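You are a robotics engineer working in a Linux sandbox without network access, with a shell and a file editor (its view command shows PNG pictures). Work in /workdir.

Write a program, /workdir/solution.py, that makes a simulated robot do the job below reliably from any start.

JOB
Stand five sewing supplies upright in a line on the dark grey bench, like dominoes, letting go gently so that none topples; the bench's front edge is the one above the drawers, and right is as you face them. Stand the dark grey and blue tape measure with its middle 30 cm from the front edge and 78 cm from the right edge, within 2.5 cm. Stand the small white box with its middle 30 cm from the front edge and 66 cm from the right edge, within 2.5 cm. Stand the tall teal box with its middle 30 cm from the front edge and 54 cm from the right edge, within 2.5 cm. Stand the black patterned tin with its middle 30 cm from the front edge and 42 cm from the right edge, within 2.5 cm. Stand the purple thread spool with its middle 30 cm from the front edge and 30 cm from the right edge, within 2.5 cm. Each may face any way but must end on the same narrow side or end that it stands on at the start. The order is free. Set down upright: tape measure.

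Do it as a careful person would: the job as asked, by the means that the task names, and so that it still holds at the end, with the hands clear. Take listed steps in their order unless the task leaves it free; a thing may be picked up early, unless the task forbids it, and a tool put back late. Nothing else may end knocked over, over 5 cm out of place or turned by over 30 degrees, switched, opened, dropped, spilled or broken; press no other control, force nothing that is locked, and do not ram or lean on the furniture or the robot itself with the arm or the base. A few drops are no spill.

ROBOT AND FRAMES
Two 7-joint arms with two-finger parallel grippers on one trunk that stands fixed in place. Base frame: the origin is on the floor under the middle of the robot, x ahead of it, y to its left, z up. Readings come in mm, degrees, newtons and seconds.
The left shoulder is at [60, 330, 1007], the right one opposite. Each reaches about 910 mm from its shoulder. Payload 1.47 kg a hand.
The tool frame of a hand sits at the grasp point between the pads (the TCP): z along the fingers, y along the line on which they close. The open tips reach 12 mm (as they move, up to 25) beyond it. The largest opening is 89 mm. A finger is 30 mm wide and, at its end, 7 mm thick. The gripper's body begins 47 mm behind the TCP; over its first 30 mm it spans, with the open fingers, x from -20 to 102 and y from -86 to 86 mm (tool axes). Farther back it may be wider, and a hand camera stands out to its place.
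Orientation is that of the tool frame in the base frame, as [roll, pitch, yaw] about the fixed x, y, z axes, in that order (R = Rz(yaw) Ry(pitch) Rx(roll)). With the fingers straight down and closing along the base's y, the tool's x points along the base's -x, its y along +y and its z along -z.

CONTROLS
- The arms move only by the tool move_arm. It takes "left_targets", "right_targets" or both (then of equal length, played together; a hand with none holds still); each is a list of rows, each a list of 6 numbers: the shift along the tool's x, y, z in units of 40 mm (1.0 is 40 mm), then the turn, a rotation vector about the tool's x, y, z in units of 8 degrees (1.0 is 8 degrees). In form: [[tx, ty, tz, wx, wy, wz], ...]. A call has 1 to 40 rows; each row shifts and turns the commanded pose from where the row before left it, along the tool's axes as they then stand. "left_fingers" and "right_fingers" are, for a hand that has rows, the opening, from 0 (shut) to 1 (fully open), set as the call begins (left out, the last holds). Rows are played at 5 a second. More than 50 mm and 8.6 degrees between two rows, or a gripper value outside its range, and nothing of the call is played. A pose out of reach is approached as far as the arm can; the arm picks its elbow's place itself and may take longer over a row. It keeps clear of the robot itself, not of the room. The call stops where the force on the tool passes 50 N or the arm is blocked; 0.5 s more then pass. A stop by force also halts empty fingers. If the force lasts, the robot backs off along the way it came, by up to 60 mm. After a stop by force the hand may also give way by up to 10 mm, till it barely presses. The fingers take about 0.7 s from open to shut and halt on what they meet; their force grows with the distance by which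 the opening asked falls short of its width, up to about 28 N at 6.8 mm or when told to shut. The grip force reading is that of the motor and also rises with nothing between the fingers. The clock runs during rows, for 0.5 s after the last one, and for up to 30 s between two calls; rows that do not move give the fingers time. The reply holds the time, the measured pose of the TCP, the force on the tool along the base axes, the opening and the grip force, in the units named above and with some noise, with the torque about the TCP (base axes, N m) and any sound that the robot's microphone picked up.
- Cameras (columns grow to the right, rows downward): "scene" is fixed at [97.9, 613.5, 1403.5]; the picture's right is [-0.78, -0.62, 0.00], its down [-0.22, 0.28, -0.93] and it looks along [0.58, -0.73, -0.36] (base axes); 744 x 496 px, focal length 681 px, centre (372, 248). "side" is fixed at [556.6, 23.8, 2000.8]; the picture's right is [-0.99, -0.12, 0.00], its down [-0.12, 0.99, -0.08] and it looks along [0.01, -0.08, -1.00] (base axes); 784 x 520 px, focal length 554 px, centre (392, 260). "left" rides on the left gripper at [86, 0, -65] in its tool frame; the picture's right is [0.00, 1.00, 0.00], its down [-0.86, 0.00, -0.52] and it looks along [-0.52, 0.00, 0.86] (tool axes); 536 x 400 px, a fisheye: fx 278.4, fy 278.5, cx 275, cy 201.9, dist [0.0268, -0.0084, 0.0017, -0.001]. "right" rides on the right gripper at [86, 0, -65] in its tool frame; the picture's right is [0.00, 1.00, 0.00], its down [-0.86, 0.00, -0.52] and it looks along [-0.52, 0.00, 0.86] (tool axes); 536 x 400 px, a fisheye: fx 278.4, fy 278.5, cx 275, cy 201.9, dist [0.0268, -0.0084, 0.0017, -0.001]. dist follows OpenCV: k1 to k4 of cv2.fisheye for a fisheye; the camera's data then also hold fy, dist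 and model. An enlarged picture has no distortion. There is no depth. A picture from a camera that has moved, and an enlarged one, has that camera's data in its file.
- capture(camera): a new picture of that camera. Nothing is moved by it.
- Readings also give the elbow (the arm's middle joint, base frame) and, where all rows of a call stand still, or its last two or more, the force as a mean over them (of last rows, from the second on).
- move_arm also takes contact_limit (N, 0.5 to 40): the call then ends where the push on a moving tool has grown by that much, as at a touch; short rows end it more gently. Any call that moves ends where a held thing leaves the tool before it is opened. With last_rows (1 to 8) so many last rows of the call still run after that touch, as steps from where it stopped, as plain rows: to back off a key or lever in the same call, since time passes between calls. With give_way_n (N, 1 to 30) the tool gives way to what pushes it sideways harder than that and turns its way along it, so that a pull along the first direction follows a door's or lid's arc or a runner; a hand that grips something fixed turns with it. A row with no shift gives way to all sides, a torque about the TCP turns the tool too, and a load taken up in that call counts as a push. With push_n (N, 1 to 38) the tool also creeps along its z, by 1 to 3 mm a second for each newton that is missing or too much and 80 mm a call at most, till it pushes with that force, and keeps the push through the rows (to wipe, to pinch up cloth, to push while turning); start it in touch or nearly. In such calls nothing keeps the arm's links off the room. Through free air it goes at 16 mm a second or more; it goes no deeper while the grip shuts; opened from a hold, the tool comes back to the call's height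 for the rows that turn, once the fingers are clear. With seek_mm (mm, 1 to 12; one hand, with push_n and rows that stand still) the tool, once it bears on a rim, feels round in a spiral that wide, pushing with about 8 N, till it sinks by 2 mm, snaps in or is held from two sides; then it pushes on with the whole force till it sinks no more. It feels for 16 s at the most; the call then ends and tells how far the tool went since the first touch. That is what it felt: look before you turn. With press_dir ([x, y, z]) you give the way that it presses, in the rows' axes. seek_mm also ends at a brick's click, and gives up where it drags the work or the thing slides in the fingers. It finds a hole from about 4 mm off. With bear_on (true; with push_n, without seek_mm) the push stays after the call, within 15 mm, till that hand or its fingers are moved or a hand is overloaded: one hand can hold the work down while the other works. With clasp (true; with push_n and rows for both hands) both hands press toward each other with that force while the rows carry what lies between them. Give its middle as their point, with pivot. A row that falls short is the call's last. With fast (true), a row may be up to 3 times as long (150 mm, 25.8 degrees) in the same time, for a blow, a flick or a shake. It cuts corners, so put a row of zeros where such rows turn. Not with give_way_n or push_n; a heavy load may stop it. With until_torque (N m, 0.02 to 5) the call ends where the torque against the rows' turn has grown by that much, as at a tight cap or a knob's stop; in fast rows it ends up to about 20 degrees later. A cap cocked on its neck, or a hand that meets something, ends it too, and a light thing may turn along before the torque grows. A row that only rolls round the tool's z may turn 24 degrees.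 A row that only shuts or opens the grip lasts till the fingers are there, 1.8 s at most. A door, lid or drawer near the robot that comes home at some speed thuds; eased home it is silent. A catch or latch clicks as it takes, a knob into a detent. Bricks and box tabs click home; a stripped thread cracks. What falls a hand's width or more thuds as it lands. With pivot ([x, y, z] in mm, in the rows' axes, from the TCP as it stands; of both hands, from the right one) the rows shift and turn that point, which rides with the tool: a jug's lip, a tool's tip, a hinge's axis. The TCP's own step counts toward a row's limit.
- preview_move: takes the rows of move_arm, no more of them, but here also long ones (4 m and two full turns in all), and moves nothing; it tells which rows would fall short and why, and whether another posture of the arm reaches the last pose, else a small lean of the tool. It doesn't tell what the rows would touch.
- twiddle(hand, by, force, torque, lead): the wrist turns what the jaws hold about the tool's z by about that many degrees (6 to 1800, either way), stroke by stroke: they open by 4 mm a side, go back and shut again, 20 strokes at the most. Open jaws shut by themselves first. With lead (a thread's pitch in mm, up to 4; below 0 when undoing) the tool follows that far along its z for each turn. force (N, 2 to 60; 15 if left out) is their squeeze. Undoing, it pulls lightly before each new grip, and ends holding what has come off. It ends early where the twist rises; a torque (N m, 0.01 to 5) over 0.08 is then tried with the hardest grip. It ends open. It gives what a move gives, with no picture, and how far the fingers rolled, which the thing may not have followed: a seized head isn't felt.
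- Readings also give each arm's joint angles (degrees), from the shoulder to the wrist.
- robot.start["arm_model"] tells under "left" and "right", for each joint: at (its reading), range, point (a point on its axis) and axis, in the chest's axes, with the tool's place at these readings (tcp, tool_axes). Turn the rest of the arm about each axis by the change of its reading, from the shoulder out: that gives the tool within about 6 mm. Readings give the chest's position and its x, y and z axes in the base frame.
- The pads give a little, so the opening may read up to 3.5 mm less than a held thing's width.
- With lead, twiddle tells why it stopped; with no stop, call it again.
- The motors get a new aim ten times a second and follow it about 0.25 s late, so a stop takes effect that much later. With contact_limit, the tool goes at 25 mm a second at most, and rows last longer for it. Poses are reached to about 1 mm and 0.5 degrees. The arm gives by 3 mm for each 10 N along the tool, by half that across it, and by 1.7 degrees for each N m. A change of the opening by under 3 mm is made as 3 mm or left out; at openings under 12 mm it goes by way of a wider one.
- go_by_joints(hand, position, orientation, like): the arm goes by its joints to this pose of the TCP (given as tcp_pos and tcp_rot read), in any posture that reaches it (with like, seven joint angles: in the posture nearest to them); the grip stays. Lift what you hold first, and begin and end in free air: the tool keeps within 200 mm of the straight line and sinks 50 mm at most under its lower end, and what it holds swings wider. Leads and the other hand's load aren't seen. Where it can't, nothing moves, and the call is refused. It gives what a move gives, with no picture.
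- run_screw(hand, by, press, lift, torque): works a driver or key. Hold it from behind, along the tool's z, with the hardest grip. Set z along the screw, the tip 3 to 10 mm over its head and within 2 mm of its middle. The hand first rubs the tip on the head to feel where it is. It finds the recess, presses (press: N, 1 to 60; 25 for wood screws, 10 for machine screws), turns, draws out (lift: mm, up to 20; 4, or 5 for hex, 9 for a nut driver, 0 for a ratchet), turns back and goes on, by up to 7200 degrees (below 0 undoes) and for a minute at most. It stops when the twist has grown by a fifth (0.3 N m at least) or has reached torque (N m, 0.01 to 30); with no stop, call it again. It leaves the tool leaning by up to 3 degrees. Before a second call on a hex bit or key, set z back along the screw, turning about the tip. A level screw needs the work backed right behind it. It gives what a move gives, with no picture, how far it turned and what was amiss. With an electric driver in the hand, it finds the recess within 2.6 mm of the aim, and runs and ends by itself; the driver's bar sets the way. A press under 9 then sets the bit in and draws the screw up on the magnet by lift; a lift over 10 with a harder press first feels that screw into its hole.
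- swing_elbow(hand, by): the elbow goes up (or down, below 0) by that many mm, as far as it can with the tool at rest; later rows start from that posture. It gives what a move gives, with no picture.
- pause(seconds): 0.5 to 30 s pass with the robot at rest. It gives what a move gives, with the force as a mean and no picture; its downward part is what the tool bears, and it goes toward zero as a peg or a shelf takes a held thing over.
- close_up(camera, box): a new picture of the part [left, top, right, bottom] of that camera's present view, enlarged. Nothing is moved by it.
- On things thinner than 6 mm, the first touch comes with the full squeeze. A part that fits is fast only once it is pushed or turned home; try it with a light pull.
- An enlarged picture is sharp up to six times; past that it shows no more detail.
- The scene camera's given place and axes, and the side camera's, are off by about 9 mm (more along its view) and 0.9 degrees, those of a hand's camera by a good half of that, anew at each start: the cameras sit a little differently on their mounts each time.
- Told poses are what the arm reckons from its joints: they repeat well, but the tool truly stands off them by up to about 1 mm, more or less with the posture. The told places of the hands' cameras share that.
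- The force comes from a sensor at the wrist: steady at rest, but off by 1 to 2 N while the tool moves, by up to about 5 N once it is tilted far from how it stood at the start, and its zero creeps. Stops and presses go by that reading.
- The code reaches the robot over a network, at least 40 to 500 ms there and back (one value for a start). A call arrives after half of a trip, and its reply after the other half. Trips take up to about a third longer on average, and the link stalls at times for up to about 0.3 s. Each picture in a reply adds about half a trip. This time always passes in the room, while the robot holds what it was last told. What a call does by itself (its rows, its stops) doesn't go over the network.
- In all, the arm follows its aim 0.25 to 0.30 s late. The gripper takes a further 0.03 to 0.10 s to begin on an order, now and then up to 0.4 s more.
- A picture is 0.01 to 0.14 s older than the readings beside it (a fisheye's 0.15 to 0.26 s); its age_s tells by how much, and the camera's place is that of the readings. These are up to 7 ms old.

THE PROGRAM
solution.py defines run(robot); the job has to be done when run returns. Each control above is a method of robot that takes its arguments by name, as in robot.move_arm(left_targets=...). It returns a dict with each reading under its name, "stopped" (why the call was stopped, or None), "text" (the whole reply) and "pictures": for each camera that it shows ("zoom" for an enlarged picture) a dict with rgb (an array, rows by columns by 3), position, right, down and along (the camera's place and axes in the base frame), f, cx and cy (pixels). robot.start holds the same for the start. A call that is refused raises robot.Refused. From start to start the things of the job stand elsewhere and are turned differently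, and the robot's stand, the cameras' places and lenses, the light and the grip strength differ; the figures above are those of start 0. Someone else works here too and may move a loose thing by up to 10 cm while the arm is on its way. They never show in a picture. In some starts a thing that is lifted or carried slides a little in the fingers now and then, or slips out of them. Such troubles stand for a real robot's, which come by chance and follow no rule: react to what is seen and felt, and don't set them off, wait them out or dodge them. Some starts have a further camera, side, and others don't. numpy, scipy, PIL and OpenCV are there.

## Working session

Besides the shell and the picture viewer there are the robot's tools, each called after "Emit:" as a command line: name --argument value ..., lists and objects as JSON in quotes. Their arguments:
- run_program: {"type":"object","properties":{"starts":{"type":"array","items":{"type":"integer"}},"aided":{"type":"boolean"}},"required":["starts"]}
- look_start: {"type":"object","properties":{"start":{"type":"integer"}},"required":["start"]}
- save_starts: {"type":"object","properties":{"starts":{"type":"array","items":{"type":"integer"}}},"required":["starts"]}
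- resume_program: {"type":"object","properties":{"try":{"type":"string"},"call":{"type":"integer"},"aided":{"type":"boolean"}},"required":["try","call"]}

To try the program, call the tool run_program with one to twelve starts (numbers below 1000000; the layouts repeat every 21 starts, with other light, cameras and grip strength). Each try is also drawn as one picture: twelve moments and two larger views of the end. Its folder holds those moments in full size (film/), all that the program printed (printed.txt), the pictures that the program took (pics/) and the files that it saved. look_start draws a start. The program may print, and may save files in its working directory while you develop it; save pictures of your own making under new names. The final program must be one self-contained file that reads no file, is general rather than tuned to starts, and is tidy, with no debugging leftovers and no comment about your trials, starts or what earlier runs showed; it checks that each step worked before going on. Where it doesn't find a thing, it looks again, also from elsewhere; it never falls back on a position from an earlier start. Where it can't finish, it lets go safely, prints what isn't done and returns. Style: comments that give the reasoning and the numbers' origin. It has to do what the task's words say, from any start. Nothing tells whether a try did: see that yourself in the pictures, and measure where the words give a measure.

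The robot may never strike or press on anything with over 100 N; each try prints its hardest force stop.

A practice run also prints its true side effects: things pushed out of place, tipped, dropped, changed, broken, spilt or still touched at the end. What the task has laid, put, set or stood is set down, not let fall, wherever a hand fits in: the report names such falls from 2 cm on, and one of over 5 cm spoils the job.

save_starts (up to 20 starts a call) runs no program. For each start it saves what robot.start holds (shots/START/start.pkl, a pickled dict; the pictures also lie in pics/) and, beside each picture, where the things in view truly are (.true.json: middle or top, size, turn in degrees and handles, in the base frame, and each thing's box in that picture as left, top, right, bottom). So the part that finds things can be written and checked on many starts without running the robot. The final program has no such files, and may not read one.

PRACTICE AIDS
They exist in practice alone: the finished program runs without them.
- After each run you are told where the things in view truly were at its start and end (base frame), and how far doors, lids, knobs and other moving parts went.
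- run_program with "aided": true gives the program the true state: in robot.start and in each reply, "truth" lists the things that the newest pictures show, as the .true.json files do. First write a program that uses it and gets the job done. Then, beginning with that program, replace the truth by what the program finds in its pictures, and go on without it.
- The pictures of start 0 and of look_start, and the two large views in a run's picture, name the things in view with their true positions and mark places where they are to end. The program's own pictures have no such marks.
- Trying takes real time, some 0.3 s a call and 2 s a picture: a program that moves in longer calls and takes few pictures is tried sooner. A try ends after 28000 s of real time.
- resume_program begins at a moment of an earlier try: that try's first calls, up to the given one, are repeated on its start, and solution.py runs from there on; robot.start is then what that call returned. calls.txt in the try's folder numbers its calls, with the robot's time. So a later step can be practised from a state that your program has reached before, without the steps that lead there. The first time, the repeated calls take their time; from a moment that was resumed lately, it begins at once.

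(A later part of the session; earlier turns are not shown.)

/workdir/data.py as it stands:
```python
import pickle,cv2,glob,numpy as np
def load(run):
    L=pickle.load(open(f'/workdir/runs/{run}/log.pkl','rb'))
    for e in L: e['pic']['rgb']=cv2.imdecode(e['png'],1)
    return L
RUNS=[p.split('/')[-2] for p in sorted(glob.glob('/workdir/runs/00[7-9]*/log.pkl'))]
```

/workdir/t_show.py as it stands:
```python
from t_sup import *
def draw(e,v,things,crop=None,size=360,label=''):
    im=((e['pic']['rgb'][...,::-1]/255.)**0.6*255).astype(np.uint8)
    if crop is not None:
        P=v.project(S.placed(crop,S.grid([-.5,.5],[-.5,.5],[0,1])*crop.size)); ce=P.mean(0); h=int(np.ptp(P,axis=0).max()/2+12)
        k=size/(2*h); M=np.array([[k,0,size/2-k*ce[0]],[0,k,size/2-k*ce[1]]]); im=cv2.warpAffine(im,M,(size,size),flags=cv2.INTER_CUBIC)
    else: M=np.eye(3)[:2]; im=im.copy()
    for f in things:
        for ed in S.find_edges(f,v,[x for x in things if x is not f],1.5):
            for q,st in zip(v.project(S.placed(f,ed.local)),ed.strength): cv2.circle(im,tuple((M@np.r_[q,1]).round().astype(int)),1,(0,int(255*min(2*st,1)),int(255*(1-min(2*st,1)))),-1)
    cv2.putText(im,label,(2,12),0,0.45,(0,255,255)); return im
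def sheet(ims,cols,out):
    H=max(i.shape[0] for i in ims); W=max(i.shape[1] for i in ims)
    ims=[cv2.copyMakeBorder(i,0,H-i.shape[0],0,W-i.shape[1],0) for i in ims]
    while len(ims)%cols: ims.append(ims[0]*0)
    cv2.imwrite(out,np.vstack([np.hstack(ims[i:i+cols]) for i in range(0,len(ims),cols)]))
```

```bash
cd /workdir && cat src/p4b_knowledge.py; cat src/dev_tail.py
```

```text
# ------------------------------------------------------- keeping track by eye

# The share of an outline that lies on edges is about 0.9 for a right pose and
# 0.2 for a wrong one.
SURE, LIKELY = 0.75, 0.55
# Under this much of an outline tells nothing, and a new place needs more.
LEAST_SEEN, WELL_SEEN = 0.35, 0.6
# The plainest things are searched first, as they may hide the others.
SEARCH_ORDER = (TEAL, WHITE, SPOOL, TAPE, TIN)
# Far and partial views place a thing within this offset.
ROUGH_TOLERANCE = 10.0


def from_hands(views):
    return [view for view in views if view.camera in HANDS]


class Knowledge:
    """What the pictures have told of the bench, the supplies and the cameras."""

    def __init__(self, robot):
        self.mounts = {camera: np.zeros(6) for camera in (*HANDS, *robot.start["pictures"])}
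        self.fixed_cameras = [camera for camera in self.mounts if camera not in HANDS]
        self.bench, self.grey_points = None, None
        self.things = {}
        self.lost = set(SIZE)
        # Things that were missed once although they had not moved.
        self.hard_to_see = set()

    def view(self, camera, reply, readings):
        return View(camera, reply["pictures"][camera], readings, self.mounts, self.grey_points)

    def others(self, name):
        return [thing for thing in self.things.values()
                if thing.name != name and thing.name not in self.lost]

    def take_grey(self, bench, area, views):
        """Judge colours against this part of the bench from now on."""
        self.grey_points = map_points(bench, np.array(area), 0, 15).reshape(-1, 3)
        for view in views:
            view.balance(self.grey_points)

    def sketch_bench(self, views):
        """Place the bench roughly, starting from the teal box. True if that worked."""
        box = find_teal_box(views)
        if support(box, from_hands(views), [])[0] < 0.45:
            return False
        self.take_grey(Bench(box.x, box.y, box.z, 0), [[-200, -200], [200, 200]], views)
        self.things[TEAL], self.bench = box, find_bench(views, box)
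        return self.bench is not None

    def measure_all(self, views):
        """Place the bench and the supplies exactly. True if the bench is certain.

        The same outlines, seen from several sides, also tell the bench's
        height and how the hands' cameras truly sit.
        """
        box, near = self.things[TEAL], from_hands(views)
        middle = self.bench.local(box.foot)[1]
        self.take_grey(self.bench, [[20, middle - 450], [420, middle + 350]], views)
        self.bench, box = fit([find_bench(near, box) or self.bench, box], near,
                              (15, 10, 7, 5, 4, 3, 2), free_level=True, free_mounts=HANDS)
        self.things, self.lost = {TEAL: box}, set(SIZE)
        self.search_lost(near)
        self.bench, *things = fit([self.bench, *self.things.values()], near, (3, 2, 2, 1.5),
                                  free_level=True, free_mounts=HANDS)
        self.things = {thing.name: thing for thing in things}
        self.take_grey(self.bench, [[20, 100], [420, 900]], views)
        return support(self.bench, near, things)[0] > SURE - 0.05

    def align_fixed_cameras(self, views):
        """Fit their mounts to the known things; drop a camera that still disagrees."""
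        things = self.others(None)
        plain = [thing for thing in things if thing.name in SEARCH_ORDER[:3]]
        for camera in list(self.fixed_cameras):
            own = [view for view in views if view.camera == camera]
            # A degree is 25 mm at their distance, and they may be off by two.
            fit(plain, own, (45, 30, 20, 12, 8), things, free_mounts=[camera], hold=True)
            fit([self.bench, *things], own, (6, 4, 3, 3), free_mounts=[camera], hold=True)
            if not self.is_clear(own):
                self.fixed_cameras.remove(camera)

    def is_clear(self, views):
        """Whether most of the things that these views should show are there."""
        results = [support(thing, views, self.others(thing.name)) for thing in self.others(None)]
        shares = [share for share, amount in results if amount >= LEAST_SEEN]
        return bool(shares) and np.median(shares) >= LIKELY

    def search_lost(self, views, radius=None):
        """Search for the lost things, all over or within radius of where they were."""
        for name in (name for name in SEARCH_ORDER if name in self.lost):
            area, last = SEARCH_AREA, self.things.get(name)
            if radius:
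                area = self.bench.local(last.foot)[:2] + np.array([[-radius], [radius]])
            found = search(name, views, self.bench, self.others(name), area, last)
            if found is None:
                continue
            share, amount = support(found, views, self.others(name))
            stayed = last is not None and last.offset(found) < 2 * ROUGH_TOLERANCE
            if (share >= LIKELY and amount >= LEAST_SEEN if stayed or not radius
                    else share >= SURE and amount >= WELL_SEEN):
                self.things[name] = found
                self.lost.remove(name)

    def check(self, views, focus=None, tolerance=ROUGH_TOLERANCE):
        """Compare new views with what is known. True if nothing has changed.

        A thing that is not plainly where it was is searched for. The thing in
        focus has to show, and within the tolerance; others may be hidden.
        """
        views = [view for view in views if view.camera in HANDS or self.is_clear([view])]
        before, doubted = dict(self.things), set()
        for thing in self.others(None):
            others = self.others(thing.name)
            # A hand's camera is nearer and better known than the fixed ones.
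            well_seen = support(thing, from_hands(views), others)[1] >= WELL_SEEN
            best = from_hands(views) if well_seen else views
            fitted, = fit([thing], best, (6, 4, 3, 2, 2), others)
            share, amount = support(fitted, best, others)
            if amount >= LEAST_SEEN and share >= SURE:
                self.things[thing.name] = fitted
            elif amount >= LEAST_SEEN or thing.name == focus:
                doubted.add(thing.name)
        self.lost |= doubted
        # Things are moved by 100 mm at most.
        self.search_lost(views, radius=130)
        self.lost -= self.hard_to_see - {focus}
        unchanged = [name for name, thing in before.items() if thing.offset(self.things[name])
                     <= (tolerance if name == focus else ROUGH_TOLERANCE)]
        self.things.update({name: before[name] for name in unchanged})
        return len(unchanged) == len(before) and not self.lost

    def misses(self):
        """How far each thing stands from its place in the line."""
        return {name: np.linalg.norm((thing.foot - self.bench.goal(name))[:2])
                for name, thing in self.things.items()}




# ======================= DEV ONLY
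import builtins,pickle,time as _time,traceback
_f=open('out.txt','w'); _LOG=[]; _TAG=['start']
def _p(*a): builtins.print(*a,file=_f,flush=True)
def _th(K):
    return ' '.join(f"{n[:3]}({t.x:.0f},{t.y:.0f},{t.yaw:.0f})" for n,t in K.things.items())
class _Proxy:
    def __init__(s,robot,noside):
        s._r=robot; s.Refused=robot.Refused; s.start=dict(robot.start); s.last=robot.start
        s.start['pictures']={c:p for c,p in robot.start['pictures'].items() if not(noside and c=='side')}
        for c,p in robot.start['pictures'].items(): s._rec(c,p)
    def _rec(s,c,p):
        _LOG.append(dict(tag=_TAG[0],camera=c,pic={k:v for k,v in p.items() if k!='rgb'},png=cv2.imencode('.png',p['rgb'])[1],readings={k:v for k,v in s.last.items() if k not in('pictures','text','truth')}))
    def capture(s,camera):
        r=s._r.capture(camera=camera); s._rec(camera,r['pictures'][camera]); return r
    def move_arm(s,**k):
        try: r=s.last=s._r.move_arm(**k)
        except s.Refused as e: _p('   REFUSED',e); raise
        h='left' if 'left_targets' in k else 'right'
        if r['stopped'] or 'out of reach' in r['text']:
            _p(f"   stop t={r['time']} {h} tcp={r[h+'_tcp_pos']} w={r[h+'_width']} F={r[h+'_force']} lim={k.get('contact_limit')}",(r['stopped'] or 'OUT OF REACH '+' '.join(l for l in r['text'].split('\n') if 'reach' in l))[:(40 if k.get('contact_limit')==3 else 300)])
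        return r
    def __getattr__(s,n): return getattr(s._r,n)
def _wrap(cls,name,before=None,after=None):
    f=getattr(cls,name)
    def g(self,*a,**k):
        t=_time.process_time(); c=before(self,*a,**k) if before else None
        r=f(self,*a,**k)
        if after: after(self,r,c,_time.process_time()-t,*a,**k)
        return r
    setattr(cls,name,g)
def _state(K): return dict(mounts={c:m.copy() for c,m in K.mounts.items()},bench=K.bench and tuple(map(float,(K.bench.x,K.bench.y,K.bench.z,K.bench.yaw))),things={n:(t.x,t.y,t.z,t.yaw) for n,t in K.things.items()},lost=set(K.lost),fixed=list(K.fixed_cameras))
def _chk0(K,views,focus=None,tolerance=None):
    for e in _LOG[-len(views):]: e['check']=dict(_state(K),focus=focus,tolerance=tolerance,n=len(views))
    return dict(K.things)
def _chk1(K,r,old,dt,views,focus=None,tolerance=None):
    ch=' '.join(f"{n[:3]} by {np.linalg.norm(old[n].foot-t.foot):.1f}mm {wrap(t.yaw-old[n].yaw,180):.0f}deg" for n,t in K.things.items() if t is not old[n])
    su=' '.join(n[:3]+'%.2f/%.1f'%support(t,views,K.others(n)) for n,t in K.things.items())
    _p(f"  check#{len(_LOG)-len(views)} {focus} tol={tolerance} ok={r} {'CHANGED ' if ch and tolerance!=0 else ''}{ch} {'LOST '+str(K.lost) if K.lost else ''} [{su}] {dt:.1f}s")
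_wrap(Knowledge,'check',_chk0,_chk1)
_wrap(Knowledge,'sketch_bench',None,lambda K,r,c,dt,v:_p('sketch',r,K.bench,_th(K),f'{dt:.1f}s'))
_wrap(Knowledge,'measure_all',None,lambda K,r,c,dt,v:_p('measure',r,_state(K)['bench'],'%.2f'%support(K.bench,from_hands(v),K.others(None))[0],_th(K),K.lost,' '.join('%.2f'%support(t,from_hands(v),K.others(n))[0] for n,t in K.things.items()),f'{dt:.1f}s'))
_wrap(Knowledge,'align_fixed_cameras',None,lambda K,r,c,dt,v:_p('fixed',K.fixed_cameras,{c:m.round(1).tolist() for c,m in K.mounts.items()}))
_wrap(Job,'tour',lambda J,s:_TAG.__setitem__(0,'survey'))
_wrap(Job,'overview',lambda J,*a:_TAG.__setitem__(0,'first' if J.known.lost else 'end'))
_wrap(Job,'find_lost',lambda J:_p('FIND_LOST',J.known.lost),lambda J,r,c,dt:_p('found',_th(J.known)))
_wrap(Job,'prepare',None,lambda J,r,c,dt,m:r or _p('  refused plan',m.name,m.hand,m.pick.pose.round(),m.place.pose.round()))
_wrap(Job,'choose',None,lambda J,m,c,dt,n:_p(f"{m.name} {m.hand} t={J.arms.readings['time']} pick {m.pick.pose.round()} place {m.place.pose.round()} cost {m.cost:.0f} vias {len(m.carry)-4} lift {m.carry[1][2]-m.carry[0][2]:.0f} {dt:.1f}s"))
_wrap(Job,'pick',lambda J,m:_TAG.__setitem__(0,'pick:'+m.name),lambda J,r,c,dt,m:_p('  pick',r,'width',J.arms.read(m.hand,'width')))
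_wrap(Job,'put',lambda J,m:_TAG.__setitem__(0,'away:'+m.name),lambda J,r,c,dt,m:_p('  put: miss %.1f'%J.known.misses()[m.name],_th(J.known)))
_wrap(Arms,'take_posture',lambda A,h,a:(A.readings[h+'_joint angles'],A.readings['time']),lambda A,r,c,dt,h,a:_p('  UNWIND',h,c,'->',A.readings[h+'_joint angles'],A.readings['time'],A.pose[h].round(1)))
_run=run
def run(robot):
    noside=NOSIDE(robot)
    if noside: _p('NO SIDE CAMERA')
    try: _run(_Proxy(robot,noside))
    except Exception: _p(traceback.format_exc()); raise
    finally: pickle.dump(_LOG,open('log.pkl','wb'))
NOSIDE=lambda robot: int(abs(robot.start['left_tcp_pos'][0])*10)%2==0
```

```bash
cd /workdir && cat src/p5_job.py
```

```text
# ------------------------------------------------------------------- the job

# A thing counts as placed within this distance. That leaves more than half of
# the 25 mm allowed for errors in measuring it and the bench's edges.
PLACED = 10.0

# Both hands see the whole bench from here, at the height at which they start.
OVERVIEW = {"left": np.array([500.0, 300, 1290, 0, 40]),
            "right": np.array([500.0, -300, 1290, 0, 40])}
# An idle hand waits here, out of the other's way.
PARKED = {"left": np.array([430.0, 550, 1250, 0, 25]),
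          "right": np.array([430.0, -550, 1250, 0, 25])}

# Rounds of near views, as (u, v, heading against u) for each hand. They cover
# the front and right edges and the ground before the line from several sides.
TOURS = (
    {"right": [(130, 150, -60), (150, 330, 75), (230, 470, 0)],
     "left": [(200, 560, 0), (150, 820, -75), (130, 760, 55)]},
    {"right": [(90, 120, 30), (260, 250, -20), (70, 420, -15)],
     "left": [(70, 620, 15), (270, 680, -40), (120, 880, -20)]},
)
TOUR_HEIGHT, TOUR_LEAN = 255.0, 30.0


class Job:
    def __init__(self, robot):
        self.robot = robot
        self.arms = Arms(robot)
        self.known = Knowledge(robot)
        self.easy_postures = {}
        self.failed_picks = []

    # ---- looking

    def look(self, *cameras):
        return [self.known.view(camera, self.robot.capture(camera=camera), self.arms.readings)
                for camera in cameras]

    def look_by(self, hand, with_fixed=False):
        self.arms.settle(hand)
        return self.look(hand, *(self.known.fixed_cameras if with_fixed else []))

    def park(self, hand):
        away = np.linalg.norm(self.arms.pose[hand] - PARKED[hand]) > 5
        if away and not self.arms.travel(hand, PARKED[hand]):
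            raise Trouble(f"the {hand} hand cannot get out of the way")
        self.easy_postures.setdefault(hand, self.arms.readings[f"{hand}_joint angles"])

    def unwind(self):
        """Work near a shoulder winds its first joint toward its stop at 175 degrees."""
        for hand in HANDS:
            if abs(self.arms.read(hand, "joint angles")[0]) > 110:
                self.park(hand)
                self.arms.take_posture(hand, self.easy_postures[hand])

    def overview(self, heading=0):
        views = []
        for hand in HANDS:
            self.arms.travel(hand, OVERVIEW[hand] + [0, 0, 0, heading, 0])
            views += self.look_by(hand)
        return views

    def tour(self, stations):
        """Near views from the stations, or from as close to them as the arms reach."""
        bench, views = self.known.bench, []
        for hand in HANDS:
            self.park(hand)
        for hand, spots in stations.items():
            for u, v, turn in spots:
                point = bench.point(u, v, TOUR_HEIGHT)
                pose = within_reach(hand, np.r_[point, untwisted(hand, point, bench.yaw + turn),
                                                TOUR_LEAN])
                if self.arms.can_follow(hand, self.arms.airway(hand, pose)):
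                    self.arms.travel(hand, pose)
                    views += self.look_by(hand)
            self.park(hand)
        return views + self.look(*self.known.fixed_cameras)

    def survey(self):
        """Find the bench and the supplies, with more views until that succeeds."""
        start, known = self.robot.start, self.known
        views = [known.view(camera, start, start) for camera in start["pictures"]]
        for heading in (0, -35, 35):
            views += self.overview(heading)
            if known.sketch_bench(views):
                break
        else:
            raise Trouble("the bench with the teal box was not found")
        for stations in TOURS:
            views += self.tour(stations)
            if known.measure_all(views):
                return known.align_fixed_cameras(views)
        raise Trouble("the bench's edges were not found")

    def find_lost(self):
        """Look all over the bench again, from other sides if need be."""
        known, views = self.known, []
        last = [known.things[name] for name in known.lost & set(known.things)]
        for stations in TOURS:
            views += self.tour(stations)
            known.search_lost(views)
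            if not known.lost:
                known.hard_to_see |= {thing.name for thing in last if thing.offset(
                    known.things[thing.name]) <= ROUGH_TOLERANCE}
                return
        raise Trouble(f"not seen standing anywhere: {', '.join(sorted(known.lost))}")

    # ---- choosing

    def prepare(self, move):
        """Clear the other hand away and ask the robot whether it can make the move."""
        if any(np.abs(move.pick.pose - pose).max() < 4.5 for pose in self.failed_picks):
            return False
        self.park(next(hand for hand in HANDS if hand != move.hand))
        return self.arms.can_follow(move.hand, [
            *self.arms.airway(move.hand, move.pick.high), move.pick.low, *move.carry,
            move.place.low, move.place.high])

    def choose(self, names):
        """The next move. Low things go first, so that tall ones don't crowd the hand."""
        bench, things = self.known.bench, self.known.things
        errands = [(name, bench.goal(name), 0.15 * SIZE[name][2]) for name in names]
        move = plan_move(errands, bench, things, self.prepare)
        if move is None:
            raise Trouble("no safe way was found to move what is left")
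        return move

    # ---- moving

    def pick(self, move):
        """Grip the thing, looking on the way down. False, with the hand up, if not."""
        arms, hand, name, visit = self.arms, move.hand, move.name, move.pick
        if not arms.travel(hand, visit.high, visit.opening):
            self.failed_picks.append(visit.pose)
            return False
        if not self.known.check(self.look_by(hand, with_fixed=True), name, 2.5):
            if self.known.lost:
                self.failed_picks.append(visit.pose)
            return False
        way_back = [visit.high]
        for pose in (visit.low, visit.pose):
            at_grip = pose is visit.pose
            if not (arms.follow(hand, [pose], 5, contact_limit=5)
                    and self.known.check(self.look_by(hand, with_fixed=at_grip), name, 6.0)):
                break
            if at_grip:
                arms.set_fingers(hand, 0)
                if self.holds(hand, name):
                    return True
                self.release(hand, visit.opening)
            else:
                way_back.insert(0, pose)
        self.failed_picks.append(visit.pose)
        self.withdraw(hand, way_back)
        if self.known.lost:
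            self.known.check(self.look_by(hand, with_fixed=True))
        return False

    def holds(self, hand, name):
        """The opening reads up to 3.5 mm under the width of what is held."""
        return -6 < self.arms.read(hand, "width") - SIZE[name][1] < 4

    def release(self, hand, opening):
        """Open just enough to be free, and wait till the fingers have done so."""
        for _ in range(3):
            self.arms.set_fingers(hand, opening)
            if self.arms.read(hand, "width") > opening - 3:
                return
        raise Trouble(f"the {hand} hand does not open")

    def withdraw(self, hand, way):
        if not self.arms.glide(hand, way, 18, 5):
            raise Trouble(f"the {hand} hand cannot get clear")

    def lower(self, hand, level):
        """Lower what the hand holds till the bench bears it.

        That is due at the level at which it was picked, or sooner if it has
        slid in the fingers; an early touch has to be felt twice.
        """
        touched = np.inf
        for _ in range(8):
            pose = self.arms.pose[hand]
            self.arms.follow(hand, [np.r_[pose[:2], level - 5, pose[3:]]], 1, contact_limit=3)
            height = self.arms.pose[hand][2]
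            if height < level + 3 or height > touched - 1.5:
                return
            touched = height

    def put(self, move):
        """Carry the gripped thing to its place, or as far as it stays in the hand."""
        arms, hand, name = self.arms, move.hand, move.name
        arrived = (arms.glide(hand, move.carry[1:2], 6, 5) and self.holds(hand, name)
                   and arms.glide(hand, move.carry[2:-1], 15, 6))
        if arms.read(hand, "width") > SIZE[name][1] / 2:
            self.lower(hand, move.place.pose[2])
            self.release(hand, move.place.opening)
        pose = arms.pose[hand]
        thing, turn = self.known.things[name], pose[3] - move.pick.pose[3]
        foot = pose[:3] + yaw_axes(turn) @ (thing.foot - move.pick.pose[:3])
        self.known.things[name] = replace(thing, x=foot[0], y=foot[1], yaw=thing.yaw + turn)
        self.withdraw(hand, [move.place.low, move.place.high] if arrived
                      else way_out(hand, pose, thing))
        self.known.check(self.look_by(hand, with_fixed=True), name, 0.0)

    def do(self):
        self.survey()
        known = self.known
        # Five moves are the least; the rest is for slips and changed plans.
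        for _ in range(30):
            if known.lost:
                self.find_lost()
            names = [name for name, miss in known.misses().items() if miss > PLACED]
            if names:
                self.unwind()
                move = self.choose(names)
                if self.pick(move):
                    self.put(move)
            elif known.check(self.overview() + self.look(*known.fixed_cameras)):
                return
        raise Trouble("too many tries were needed")


def run(robot):
    job = Job(robot)
    try:
        job.do()
    except Trouble as trouble:
        misses = job.known.misses() if job.known.bench else {}
        left = [name for name in SIZE if name in job.known.lost or misses[name] > PLACED]
        print(f"Stopped, as {trouble}. Not in place: {', '.join(left) or 'none'}.")
    else:
        print("All five stand in line; off by (mm):",
              ", ".join(f"{name} {miss:.0f}" for name, miss in job.known.misses().items()))
```

```bash
cd /workdir && cat lib.py t_look.py t_mc.py brief.sh; ls runs; ls runs/011_start121*
```

```text
import sys,types,glob,numpy as np,cv2,time
from truth import *
from data import *
from mont import mont
S=types.ModuleType('S'); sys.modules['S']=S
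exec(compile(''.join(open(f).read() for f in sorted(glob.glob('/workdir/src/p[1-5]*.py'))),'/workdir/_all.py','exec'),S.__dict__)
open('/workdir/_all.py','w').write(''.join(open(f).read() for f in sorted(glob.glob('/workdir/src/p[1-5]*.py'))))
def new_mounts(): return {c:np.zeros(6) for c in('left','right','scene','side')}
def view(e,m): return S.View(e['camera'],e['pic'],e['readings'],m)
def tr(e): return from_truth(S,e['truth'].values())
"t_look.py run idx[,idx] [crop name]: draw the recorded check views"
from t_show import *
def restore(st):
    class R: start={'pictures':{c:0 for c in st['fixed']}}
    K=S.Knowledge(R); K.mounts={c:m.copy() for c,m in st['mounts'].items()}; K.bench=S.Bench(*st['bench']); K.take_grey(K.bench,[[20,100],[420,900]],[])
    K.things={n:S.Thing(n,*t) for n,t in st['things'].items()}; K.lost=set(st['lost']); return K
def views_at(L,i):
    st=L[i]['check']; K=restore(st)
    return K,[K.view(e['camera'],{'pictures':{e['camera']:e['pic']}},e['readings']) for e in L[i:i+st['n']]],st
if __name__=='__main__':
    L=load(sys.argv[1]); ims=[]
    for i in map(int,sys.argv[2].split(',')):
        K,V,st=views_at(L,i); crop=K.things[getattr(S,sys.argv[3])] if len(sys.argv)>3 else None
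        for e,v in zip(L[i:],V): ims.append(draw(e,v,list(K.things.values()),crop,label=f"{i} {e['camera']}"))
    sheet(ims,4 if len(sys.argv)>3 else 2,'viz/a.png')
"planner Monte-Carlo: t_mc.py which(spool|any) seed trials"
from lib import *
import collections
which,seed,N=sys.argv[1],int(sys.argv[2]),int(sys.argv[3]); C=collections.Counter()
def displaced(t,things,bench,rng,gap=8):
    for _ in range(200):
        d=rng.uniform(50,100); an=rng.uniform(0,6.28); w=S.replace(t,x=t.x+d*np.cos(an),y=t.y+d*np.sin(an),yaw=t.yaw+rng.uniform(-15,15))
        P=S.placed(w,S.grid(np.linspace(-.5,.5,9),[-.5,0,.5],[.2])*w.size); loc=bench.local(P)
        if all(o.distance(P).min()>gap for o in things.values() if o.name!=t.name) and loc[:,:2].min()>5 and (loc[:,0].max()<430 or loc[:,1].max()<350): return w
    return t
class J(S.Job):
    def __init__(s,bench,things):
        s.known=type('K',(),{})(); s.known.bench=bench; s.known.things=things; s.failed_picks=[]; s.set_aside=set()
    def prepare(s,m): return True
if __name__=='__main__':
  for trial in range(N):
    rng=np.random.default_rng([seed,trial]); s=trial%21
    bench,things=from_truth(S,shot_truth(s)); bench=S.Bench(*bench.point(6,0),bench.yaw); out=[]; t=time.time()
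    victim=S.SPOOL if which=='spool' else rng.choice([n for n in things if n!=S.SPOOL]); moved=None; res='ok'; j=J(bench,things)
    for k in range(12):
        todo=[n for n in things if np.linalg.norm(things[n].foot-bench.goal(n))>10]
        if not todo: break
        try: m=j.choose(todo)
        except S.Trouble: out.append('STUCK '+str(todo)); res='stuck'; break
        if m.name==victim and not moved:
            moved=things[victim]=displaced(things[victim],things,bench,rng); out.append(f'MOVED {victim} {bench.local(moved.foot)[:2].round()}'); continue
        h=m.carry[1][2]-m.carry[0][2]
        out.append(f"{m.name.split()[0][:4]}/{m.hand[0]} l{m.pick.pose[4]:.0f} a{m.pick.pose[3]:.0f}>{m.place.pose[3]:.0f} c{m.cost:.0f} v{len(m.carry)-4} h{h:.0f}")
        if h>20: res='high'
        elif m.cost>80 and res=='ok': res='tight'
        th=things[m.name]; turn=m.place.pose[3]-m.pick.pose[3]; foot=m.place.pose[:3]+S.yaw_axes(turn)@(th.foot-m.pick.pose[:3])
        things[m.name]=S.Thing(m.name,*foot,th.yaw+turn)
    else: res='loop'
    C[res]+=1
    if res!='ok': print(trial,s,res,' | '.join(out),round(time.time()-t,1),flush=True)
  print(C)
#!/bin/bash
for d in "$@"; do echo "== $d $(grep -c . $d/out.txt)"; grep -E "NO SIDE|UNWIND|CHANGED|LOST|found|refused|REFUSED|OUT OF|pick False|Traceback|Error|lim=None|lim=5|miss [0-9][0-9]|sketch False|measure False|lift [2-9]|lift 1[0-9][0-9]" $d/out.txt | cut -c1-230; done
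003_start0
004_start4
005_start4
006_start0
007_start1
007_start9
008_start13
008_start16
008_start17
008_start19
008_start2
008_start4
008_start5
008_start7
009_start5
010_start105
010_start106
010_start107
010_start108
010_start109
010_start110
010_start111
010_start112
010_start113
010_start114
010_start115
010_start116
011_start117
011_start118
011_start119
011_start120
011_start121
011_start122
011_start123
011_start124
011_start125
011_start133
011_start134
011_start135
calls.txt
film
film.png
log.pkl
out.txt
pics
printed.txt
solution.py
```

```bash
cd /workdir && cat runs/011_start121/out.txt 2>/dev/null | cut -c1-260; cat t_chk.py; cat t_vis.py
```

```text
sketch True Bench(x=np.float64(20.991333476957323), y=np.float64(-659.9643716463552), z=np.float64(943.3405993484429), yaw=np.float64(-45.0)) tea(475,-374,-44) 0.7s
measure True (-9.800006967206993, -698.5599277181856, 945.2225126614645, -44.87605139637049) 0.91 tea(477,-379,-45) whi(602,-313,45) thr(197,-561,-41) tap(666,-269,-45) bla(353,-524,45) set() 1.00 0.94 1.00 0.93 0.89 6.6s
fixed ['scene', 'side'] {'left': [0.3, -0.4, -4.9, 0.2, -0.2, -0.0], 'right': [-0.4, 3.3, 5.2, -0.7, -0.3, -0.6], 'scene': [-13.1, -3.3, 17.9, -0.0, -1.4, -1.7], 'side': [-2.4, -2.9, -2.5, -0.2, -0.4, -0.1]}
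white box right t=63.6 pick [ 602. -313.  976.   45.   15.] place [ 668. -443.  976.  -45.   15.] cost 21 vias 1 lift 14 1.7s
  check#14 white box tol=2.5 ok=False CHANGED thr by 21.4mm -1deg  [tea0.88/2.0 whi1.00/5.2 thr0.88/1.9 tap0.88/4.9 bla0.66/1.0] 0.1s
  pick False width 74.1
white box right t=76.9 pick [ 602. -313.  976.   45.   15.] place [ 668. -443.  976.  -45.   15.] cost 21 vias 1 lift 14 1.5s
  check#17 white box tol=2.5 ok=True   [tea0.88/2.0 whi1.00/5.2 thr0.88/1.9 tap0.87/4.9 bla0.71/1.0] 0.1s
  check#20 white box tol=6.0 ok=True   [tea1.00/0.3 whi1.00/2.0 thr0.00/0.0 tap0.89/2.0 bla0.00/0.0] 0.1s
  check#21 white box tol=6.0 ok=True   [tea0.83/1.0 whi0.80/2.4 thr0.88/1.9 tap0.88/3.7 bla0.69/1.1] 1.3s
  pick True width 49.3
   stop t=111.5 right tcp=[668.2, -442.7, 975.7] w=49.3 F=[-0.2, -0.8, 0.5] lim=3 stopped in row 18 (right hand): the forc
  check#24 white box tol=0.0 ok=False whi by 0.8mm 0deg  [tea0.90/1.6 whi1.00/4.3 thr0.88/1.9 tap0.95/3.8 bla0.80/1.6] 0.1s
  put: miss 0.6 tea(477,-379,-45) whi(668,-442,-45) thr(214,-574,-42) tap(666,-269,-45) bla(353,-524,45)
tape measure right t=117.7 pick [ 666. -269.  987.  -45.   25.] place [ 753. -357.  987.  -45.   25.] cost 13 vias 0 lift 14 1.1s
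  check#27 tape measure tol=2.5 ok=False CHANGED thr by 21.7mm 0deg  [tea0.89/2.0 whi1.00/4.7 thr0.75/3.1 tap0.95/5.0 bla0.79/1.7] 0.2s
  pick False width 55.5
tape measure right t=123.4 pick [ 666. -269.  987.  -45.   25.] place [ 753. -357.  987.  -45.   25.] cost 13 vias 0 lift 14 0.8s
  check#30 tape measure tol=2.5 ok=True   [tea0.89/2.0 whi1.00/4.7 thr0.74/3.1 tap0.94/5.0 bla0.80/1.7] 0.2s
  check#33 tape measure tol=6.0 ok=True   [tea1.00/0.4 whi1.00/1.3 thr0.00/0.0 tap0.95/3.0 bla0.00/0.0] 0.1s
  check#34 tape measure tol=6.0 ok=True   [tea0.86/1.5 whi1.00/3.9 thr0.68/3.1 tap0.88/3.9 bla0.77/1.7] 0.2s
  pick True width 31.9
   stop t=153.0 right tcp=[754.2, -357.6, 986.4] w=31.9 F=[0.0, -0.5, -1.6] lim=3 stopped in row 19 (right hand): the forc
  check#37 tape measure tol=0.0 ok=False tap by 0.6mm 1deg LOST {'thread spool'} [tea0.87/1.4 whi1.00/4.0 thr0.43/3.1 tap0.91/5.0 bla0.77/1.4] 0.2s
  put: miss 1.7 tea(477,-379,-45) whi(668,-442,-45) thr(197,-561,-42) tap(755,-358,-44) bla(353,-524,45)
FIND_LOST {'thread spool'}
found tea(477,-379,-45) whi(668,-442,-45) thr(197,-561,-43) tap(755,-358,-44) bla(353,-524,45)
black tin right t=211.2 pick [ 353. -524. 1029.   45.   25.] place [ 499. -613. 1029.  -45.   25.] cost 23 vias 0 lift 14 0.8s
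  check#48 black tin tol=2.5 ok=False CHANGED bla by 90.3mm 1deg  [tea0.91/2.0 whi1.00/3.3 thr0.79/4.5 tap0.86/3.4 bla0.85/2.6] 0.4s
  pick False width 83.7
teal box right t=216.9 pick [ 477. -379. 1055.  -45.   25.] place [ 584. -528. 1055.  -45.   25.] cost 24 vias 0 lift 14 0.7s
  check#51 teal box tol=2.5 ok=True   [tea0.92/2.3 whi1.00/4.3 thr0.56/1.9 tap0.89/4.9 bla0.84/1.8] 0.2s
  check#54 teal box tol=6.0 ok=True   [tea1.00/1.0 whi1.00/1.0 thr0.00/0.0 tap0.97/1.4 bla1.00/0.8] 0.1s
  check#55 teal box tol=6.0 ok=False CHANGED thr by 21.2mm 2deg  [tea0.91/1.5 whi1.00/4.2 thr0.80/2.9 tap0.89/4.3 bla0.75/1.1] 0.2s
  pick False width 83.7
  refused plan teal box right [ 477. -379. 1055.  -45.   25.] [ 584. -528. 1055.  -45.   25.]
black tin right t=237.1 pick [ 330. -436. 1029.   46.   25.] place [ 499. -613. 1029.  -45.   25.] cost 29 vias 0 lift 14 0.7s
  check#58 black tin tol=2.5 ok=False CHANGED thr by 21.9mm -2deg  [tea0.92/2.1 whi1.00/3.5 thr0.79/3.9 tap0.85/3.4 bla0.82/2.6] 0.2s
  pick False width 83.7
  refused plan teal box right [ 477. -379. 1055.  -45.   25.] [ 584. -528. 1055.  -45.   25.]
black tin right t=243.0 pick [ 330. -436. 1029.   46.   25.] place [ 499. -613. 1029.  -45.   25.] cost 29 vias 0 lift 14 0.7s
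  check#61 black tin tol=2.5 ok=True   [tea0.92/2.1 whi1.00/3.5 thr0.79/3.9 tap0.85/3.4 bla0.82/2.6] 0.1s
  check#64 black tin tol=6.0 ok=True   [tea1.00/0.4 whi1.00/0.1 thr0.97/1.5 tap0.00/0.0 bla0.89/1.0] 0.1s
  check#65 black tin tol=6.0 ok=False CHANGED thr by 21.9mm 2deg  [tea0.91/2.0 whi1.00/3.3 thr0.89/1.9 tap0.85/3.4 bla0.91/1.7] 0.2s
  pick False width 83.7
  refused plan teal box right [ 477. -379. 1055.  -45.   25.] [ 584. -528. 1055.  -45.   25.]
  refused plan black tin right [ 330. -436. 1029.   46.   25.] [ 499. -613. 1029.  -45.   25.]
teal box right t=261.7 pick [ 477. -379. 1052.  -45.   20.] place [ 584. -528. 1052.  -45.   20.] cost 26 vias 0 lift 14 0.7s
  check#68 teal box tol=2.5 ok=True   [tea0.93/2.4 whi1.00/4.1 thr0.78/2.2 tap0.89/4.5 bla0.84/1.8] 0.1s
  check#71 teal box tol=6.0 ok=True   [tea1.00/1.0 whi1.00/0.8 thr0.00/0.2 tap0.97/1.1 bla1.00/0.8] 0.0s
  check#72 teal box tol=6.0 ok=True   [tea0.94/1.6 whi1.00/4.0 thr0.89/2.0 tap0.87/3.9 bla0.78/1.2] 0.1s
  pick True width 60.1
   stop t=289.3 right tcp=[584.7, -528.1, 1053.1] w=60.1 F=[0.3, -0.5, 0.3] lim=3 stopped in row 17 (right hand): the forc
  check#75 teal box tol=0.0 ok=False tea by 0.7mm 0deg  [tea0.93/2.1 whi0.99/5.3 thr0.62/2.8 tap0.90/5.3 bla0.84/1.5] 0.1s
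  put: miss 1.1 tea(585,-527,-45) whi(668,-442,-45) thr(214,-573,-42) tap(755,-358,-44) bla(330,-436,46)
thread spool right t=294.5 pick [ 214. -573.  979.   38.   25.] place [ 414. -698.  979.  -45.   25.] cost 31 vias 0 lift 14 0.7s
  check#78 thread spool tol=2.5 ok=False CHANGED thr by 21.8mm -0deg  [tea0.90/1.5 whi0.95/3.3 thr0.85/5.1 tap0.86/3.4 bla0.76/2.1] 0.6s
  pick False width 52.4
thread spool right t=301.5 pick [ 196. -561.  979.   38.   25.] place [ 414. -698.  979.  -45.   25.] cost 34 vias 0 lift 14 0.7s
  check#81 thread spool tol=2.5 ok=True   [tea0.89/1.5 whi0.95/3.3 thr0.85/5.1 tap0.86/3.4 bla0.76/2.2] 0.1s
  check#84 thread spool tol=6.0 ok=True   [tea0.00/0.0 whi0.00/0.0 thr1.00/2.0 tap0.00/0.0 bla0.90/0.4] 0.0s
  check#85 thread spool tol=6.0 ok=True   [tea0.90/1.5 whi0.99/3.3 thr0.92/2.2 tap0.85/3.4 bla0.75/1.9] 0.4s
  pick True width 27.3
   stop t=333.2 right tcp=[414.1, -697.9, 978.3] w=27.3 F=[0.0, -0.3, 0.6] lim=3 stopped in row 17 (right hand): the forc
  check#88 thread spool tol=0.0 ok=False thr by 1.3mm 5deg  [tea0.93/2.1 whi0.99/3.3 thr0.79/5.0 tap0.85/3.4 bla0.75/1.9] 0.1s
  put: miss 1.0 tea(585,-527,-45) whi(668,-442,-45) thr(415,-698,-120) tap(755,-358,-44) bla(330,-436,46)
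  refused plan black tin right [ 330. -436. 1029.   46.   25.] [ 499. -613. 1029.  -35.   25.]
black tin right t=339.6 pick [ 330. -436. 1033.   46.   30.] place [ 499. -613. 1033.  -35.   30.] cost 37 vias 0 lift 14 0.2s
  check#91 black tin tol=2.5 ok=True   [tea0.91/2.0 whi0.97/3.7 thr0.77/4.8 tap0.86/3.4 bla0.85/2.6] 0.1s
  check#94 black tin tol=6.0 ok=True   [tea0.97/0.5 whi0.74/0.3 thr0.95/1.9 tap0.00/0.0 bla0.90/1.0] 0.0s
  check#95 black tin tol=6.0 ok=True   [tea0.86/1.8 whi1.00/3.5 thr0.63/3.2 tap0.86/3.4 bla0.89/1.8] 0.2s
  pick True width 60.1
   stop t=371.1 right tcp=[500.1, -611.7, 1033.8] w=60.1 F=[0.0, -0.4, -1.7] lim=3 stopped in row 16 (right hand): the forc
  check#98 black tin tol=0.0 ok=False bla by 1.6mm -0deg  [tea0.93/2.5 whi1.00/4.1 thr0.71/3.8 tap0.90/4.3 bla0.77/2.2] 0.1s
  put: miss 2.9 tea(585,-527,-45) whi(668,-442,-45) thr(415,-698,-120) tap(755,-358,-44) bla(502,-611,-35)
  check#101 None tol=None ok=True   [tea0.90/1.9 whi0.99/4.8 thr0.71/3.9 tap0.87/4.8 bla0.73/1.7] 0.4s
"replay the aided logs through Knowledge.check; modes: same | moved ; option noside"
from t_sup import *
import collections
mode=sys.argv[1]; noside='noside' in sys.argv
class R: start={'pictures':{'scene':0,'side':0}}
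rng=np.random.default_rng(int(sys.argv[2])); C=collections.Counter(); T=[]
for r in RUNS:
    L=load(r); m,b=cal[r]; bench=S.Bench(*b)
    K=S.Knowledge(R); K.mounts=m; K.bench=bench; K.take_grey(bench,[[20,100],[420,900]],[])
    for g in groups(L):
        if g[0]['tag']=='end': continue
        tag,focus=g[0]['tag'].split(':')
        _,th=tr(g[-1]); th={n:S.replace(t,z=bench.z) for n,t in th.items()}
        V=[K.view(e['camera'],{'pictures':{e['camera']:e['pic']}},e['readings']) for e in g if not(noside and e['camera']=='side')]
        K.things={n:S.replace(t,x=t.x+rng.normal(0,.7),y=t.y+rng.normal(0,.7),yaw=t.yaw+rng.normal(0,.3)) for n,t in th.items()}; K.lost=set()
        tol={'high':2.5,'away':0}.get(tag,6.)
        if mode!='same':
            n=focus if mode=='moved' else rng.choice([x for x in th if x!=focus]); t=th[n]
            for _ in range(100):
                d=rng.uniform(12,100); an=rng.uniform(0,6.28); w=S.replace(t,x=t.x+d*np.cos(an),y=t.y+d*np.sin(an),yaw=t.yaw+rng.normal(0,15))
                P=S.placed(w,S.grid(np.linspace(-.5,.5,7),[-.5,0,.5],[.2])*w.size)
                if all(o.distance(P).min()>3 for o in th.values() if o.name!=n): break
            K.things[n]=w
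        else: n=None
        t0=time.time(); ok=K.check(V,focus,tol); T.append(time.time()-t0)
        errs={x:th[x].offset(K.things[x]) for x in th if x not in K.lost}
        bad={x:round(e,1) for x,e in errs.items() if e>5}
        res='lost' if K.lost else 'bad' if bad else 'good'
        if mode=='same' and tag!='away' and not ok and res=='good': res='changed'
        if n and K.things[n] is w and not K.lost: res='unnoticed'
        C[tag,res]+=1
        if res!='good' and (mode!='other' or tag=='high' or res=='bad'): print(r,g[0]['tag'],res,'moved',n,round(d) if n else '',K.lost,bad or {x:round(e,1) for x,e in errs.items()})
print(sorted(C.items()),'t',np.percentile(T,[50,90,100]).round(2))
from lib import *
def err(t,g): return f"({t.x-g.x:+.1f},{t.y-g.y:+.1f},{t.z-g.z:+.1f},{S.wrap(t.yaw-g.yaw,180) if getattr(t,'name','')!=S.SPOOL else 0:+.1f})"
def survey(L,verbose=True):
    m=new_mounts(); t0=time.time(); b,th=tr(L[12])
    V=[view(e,m) for e in L if e['tag'] in('start','first')]
    box=S.find_teal_box(V); o=f"box {err(box,th[S.TEAL])} {S.support(box,[v for v in V if v.camera in S.HANDS],[])[0]:.2f}"
    pts=S.map_points(S.Bench(box.x,box.y,box.z,0),np.array([[-200,-200],[200,200]]),0,15).reshape(-1,3)
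    for v in V: v.balance(pts)
    bench=S.find_bench(V,box); o+=f" bench1 {err(bench,b)}"
    V+=[view(e,m) for e in L if e['tag']=='survey']
    u,v_,_=bench.local(box.foot)
    pts=S.map_points(bench,np.array([[20,v_-450],[420,v_+350]]),0,15).reshape(-1,3)
    for v in V: v.balance(pts)
    H=[v for v in V if v.camera in S.HANDS]
    bench=S.find_bench(H,box); o+=f" bench2 {err(bench,b)} t={time.time()-t0:.1f}"
    bench,box=S.fit([bench,box],H,(15,10,7,5,4,3,2),free_level=True,free_mounts=S.HANDS)
    o+=f"\n   fit {err(bench,b)} {err(box,th[S.TEAL])} t={time.time()-t0:.1f}"
    things={S.TEAL:box}
    for n in (S.WHITE,S.SPOOL,S.TAPE,S.TIN):
        t=S.search(n,H,bench,list(things.values()),S.SEARCH_AREA)
        if t: things[n]=t
        else: o+=' NONE '+n
    o+=f" t={time.time()-t0:.1f}"
    bench,*ts=S.fit([bench,*things.values()],H,(3,2,2,1.5),free_level=True,free_mounts=S.HANDS); things={t.name:t for t in ts}
    o+=f"\n   bench {err(bench,b)} {S.support(bench,H,ts)[0]:.2f} "+' '.join(f"{n[:3]}{err(t,th[n])} {S.support(t,H,[x for x in ts if x is not t])[0]:.2f}" for n,t in things.items())
    F=[v for v in V if v.camera not in S.HANDS]; cams={v.camera for v in F}
    S.fit([things[n] for n in (S.TEAL,S.WHITE,S.SPOOL)],F,(45,30,20,12,8),obstacles=[things[S.TAPE],things[S.TIN]],free_mounts=cams,hold=True)
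    S.fit([bench,*ts],F,(6,4,3,3),free_mounts=cams,hold=True)
    for c in sorted(cams): o+=f"\n   {c} {m[c].round(1)} "+' '.join('%.2f/%.1f'%S.support(t,[v for v in F if v.camera==c],[x for x in ts if x is not t]) for t in ts)
    o+=f" t={time.time()-t0:.1f}"
    if verbose: print(o)
    return m,bench,things
if __name__=='__main__':
    for r in (sys.argv[1:] or RUNS): print(r,end=' '); survey(load(r))
```

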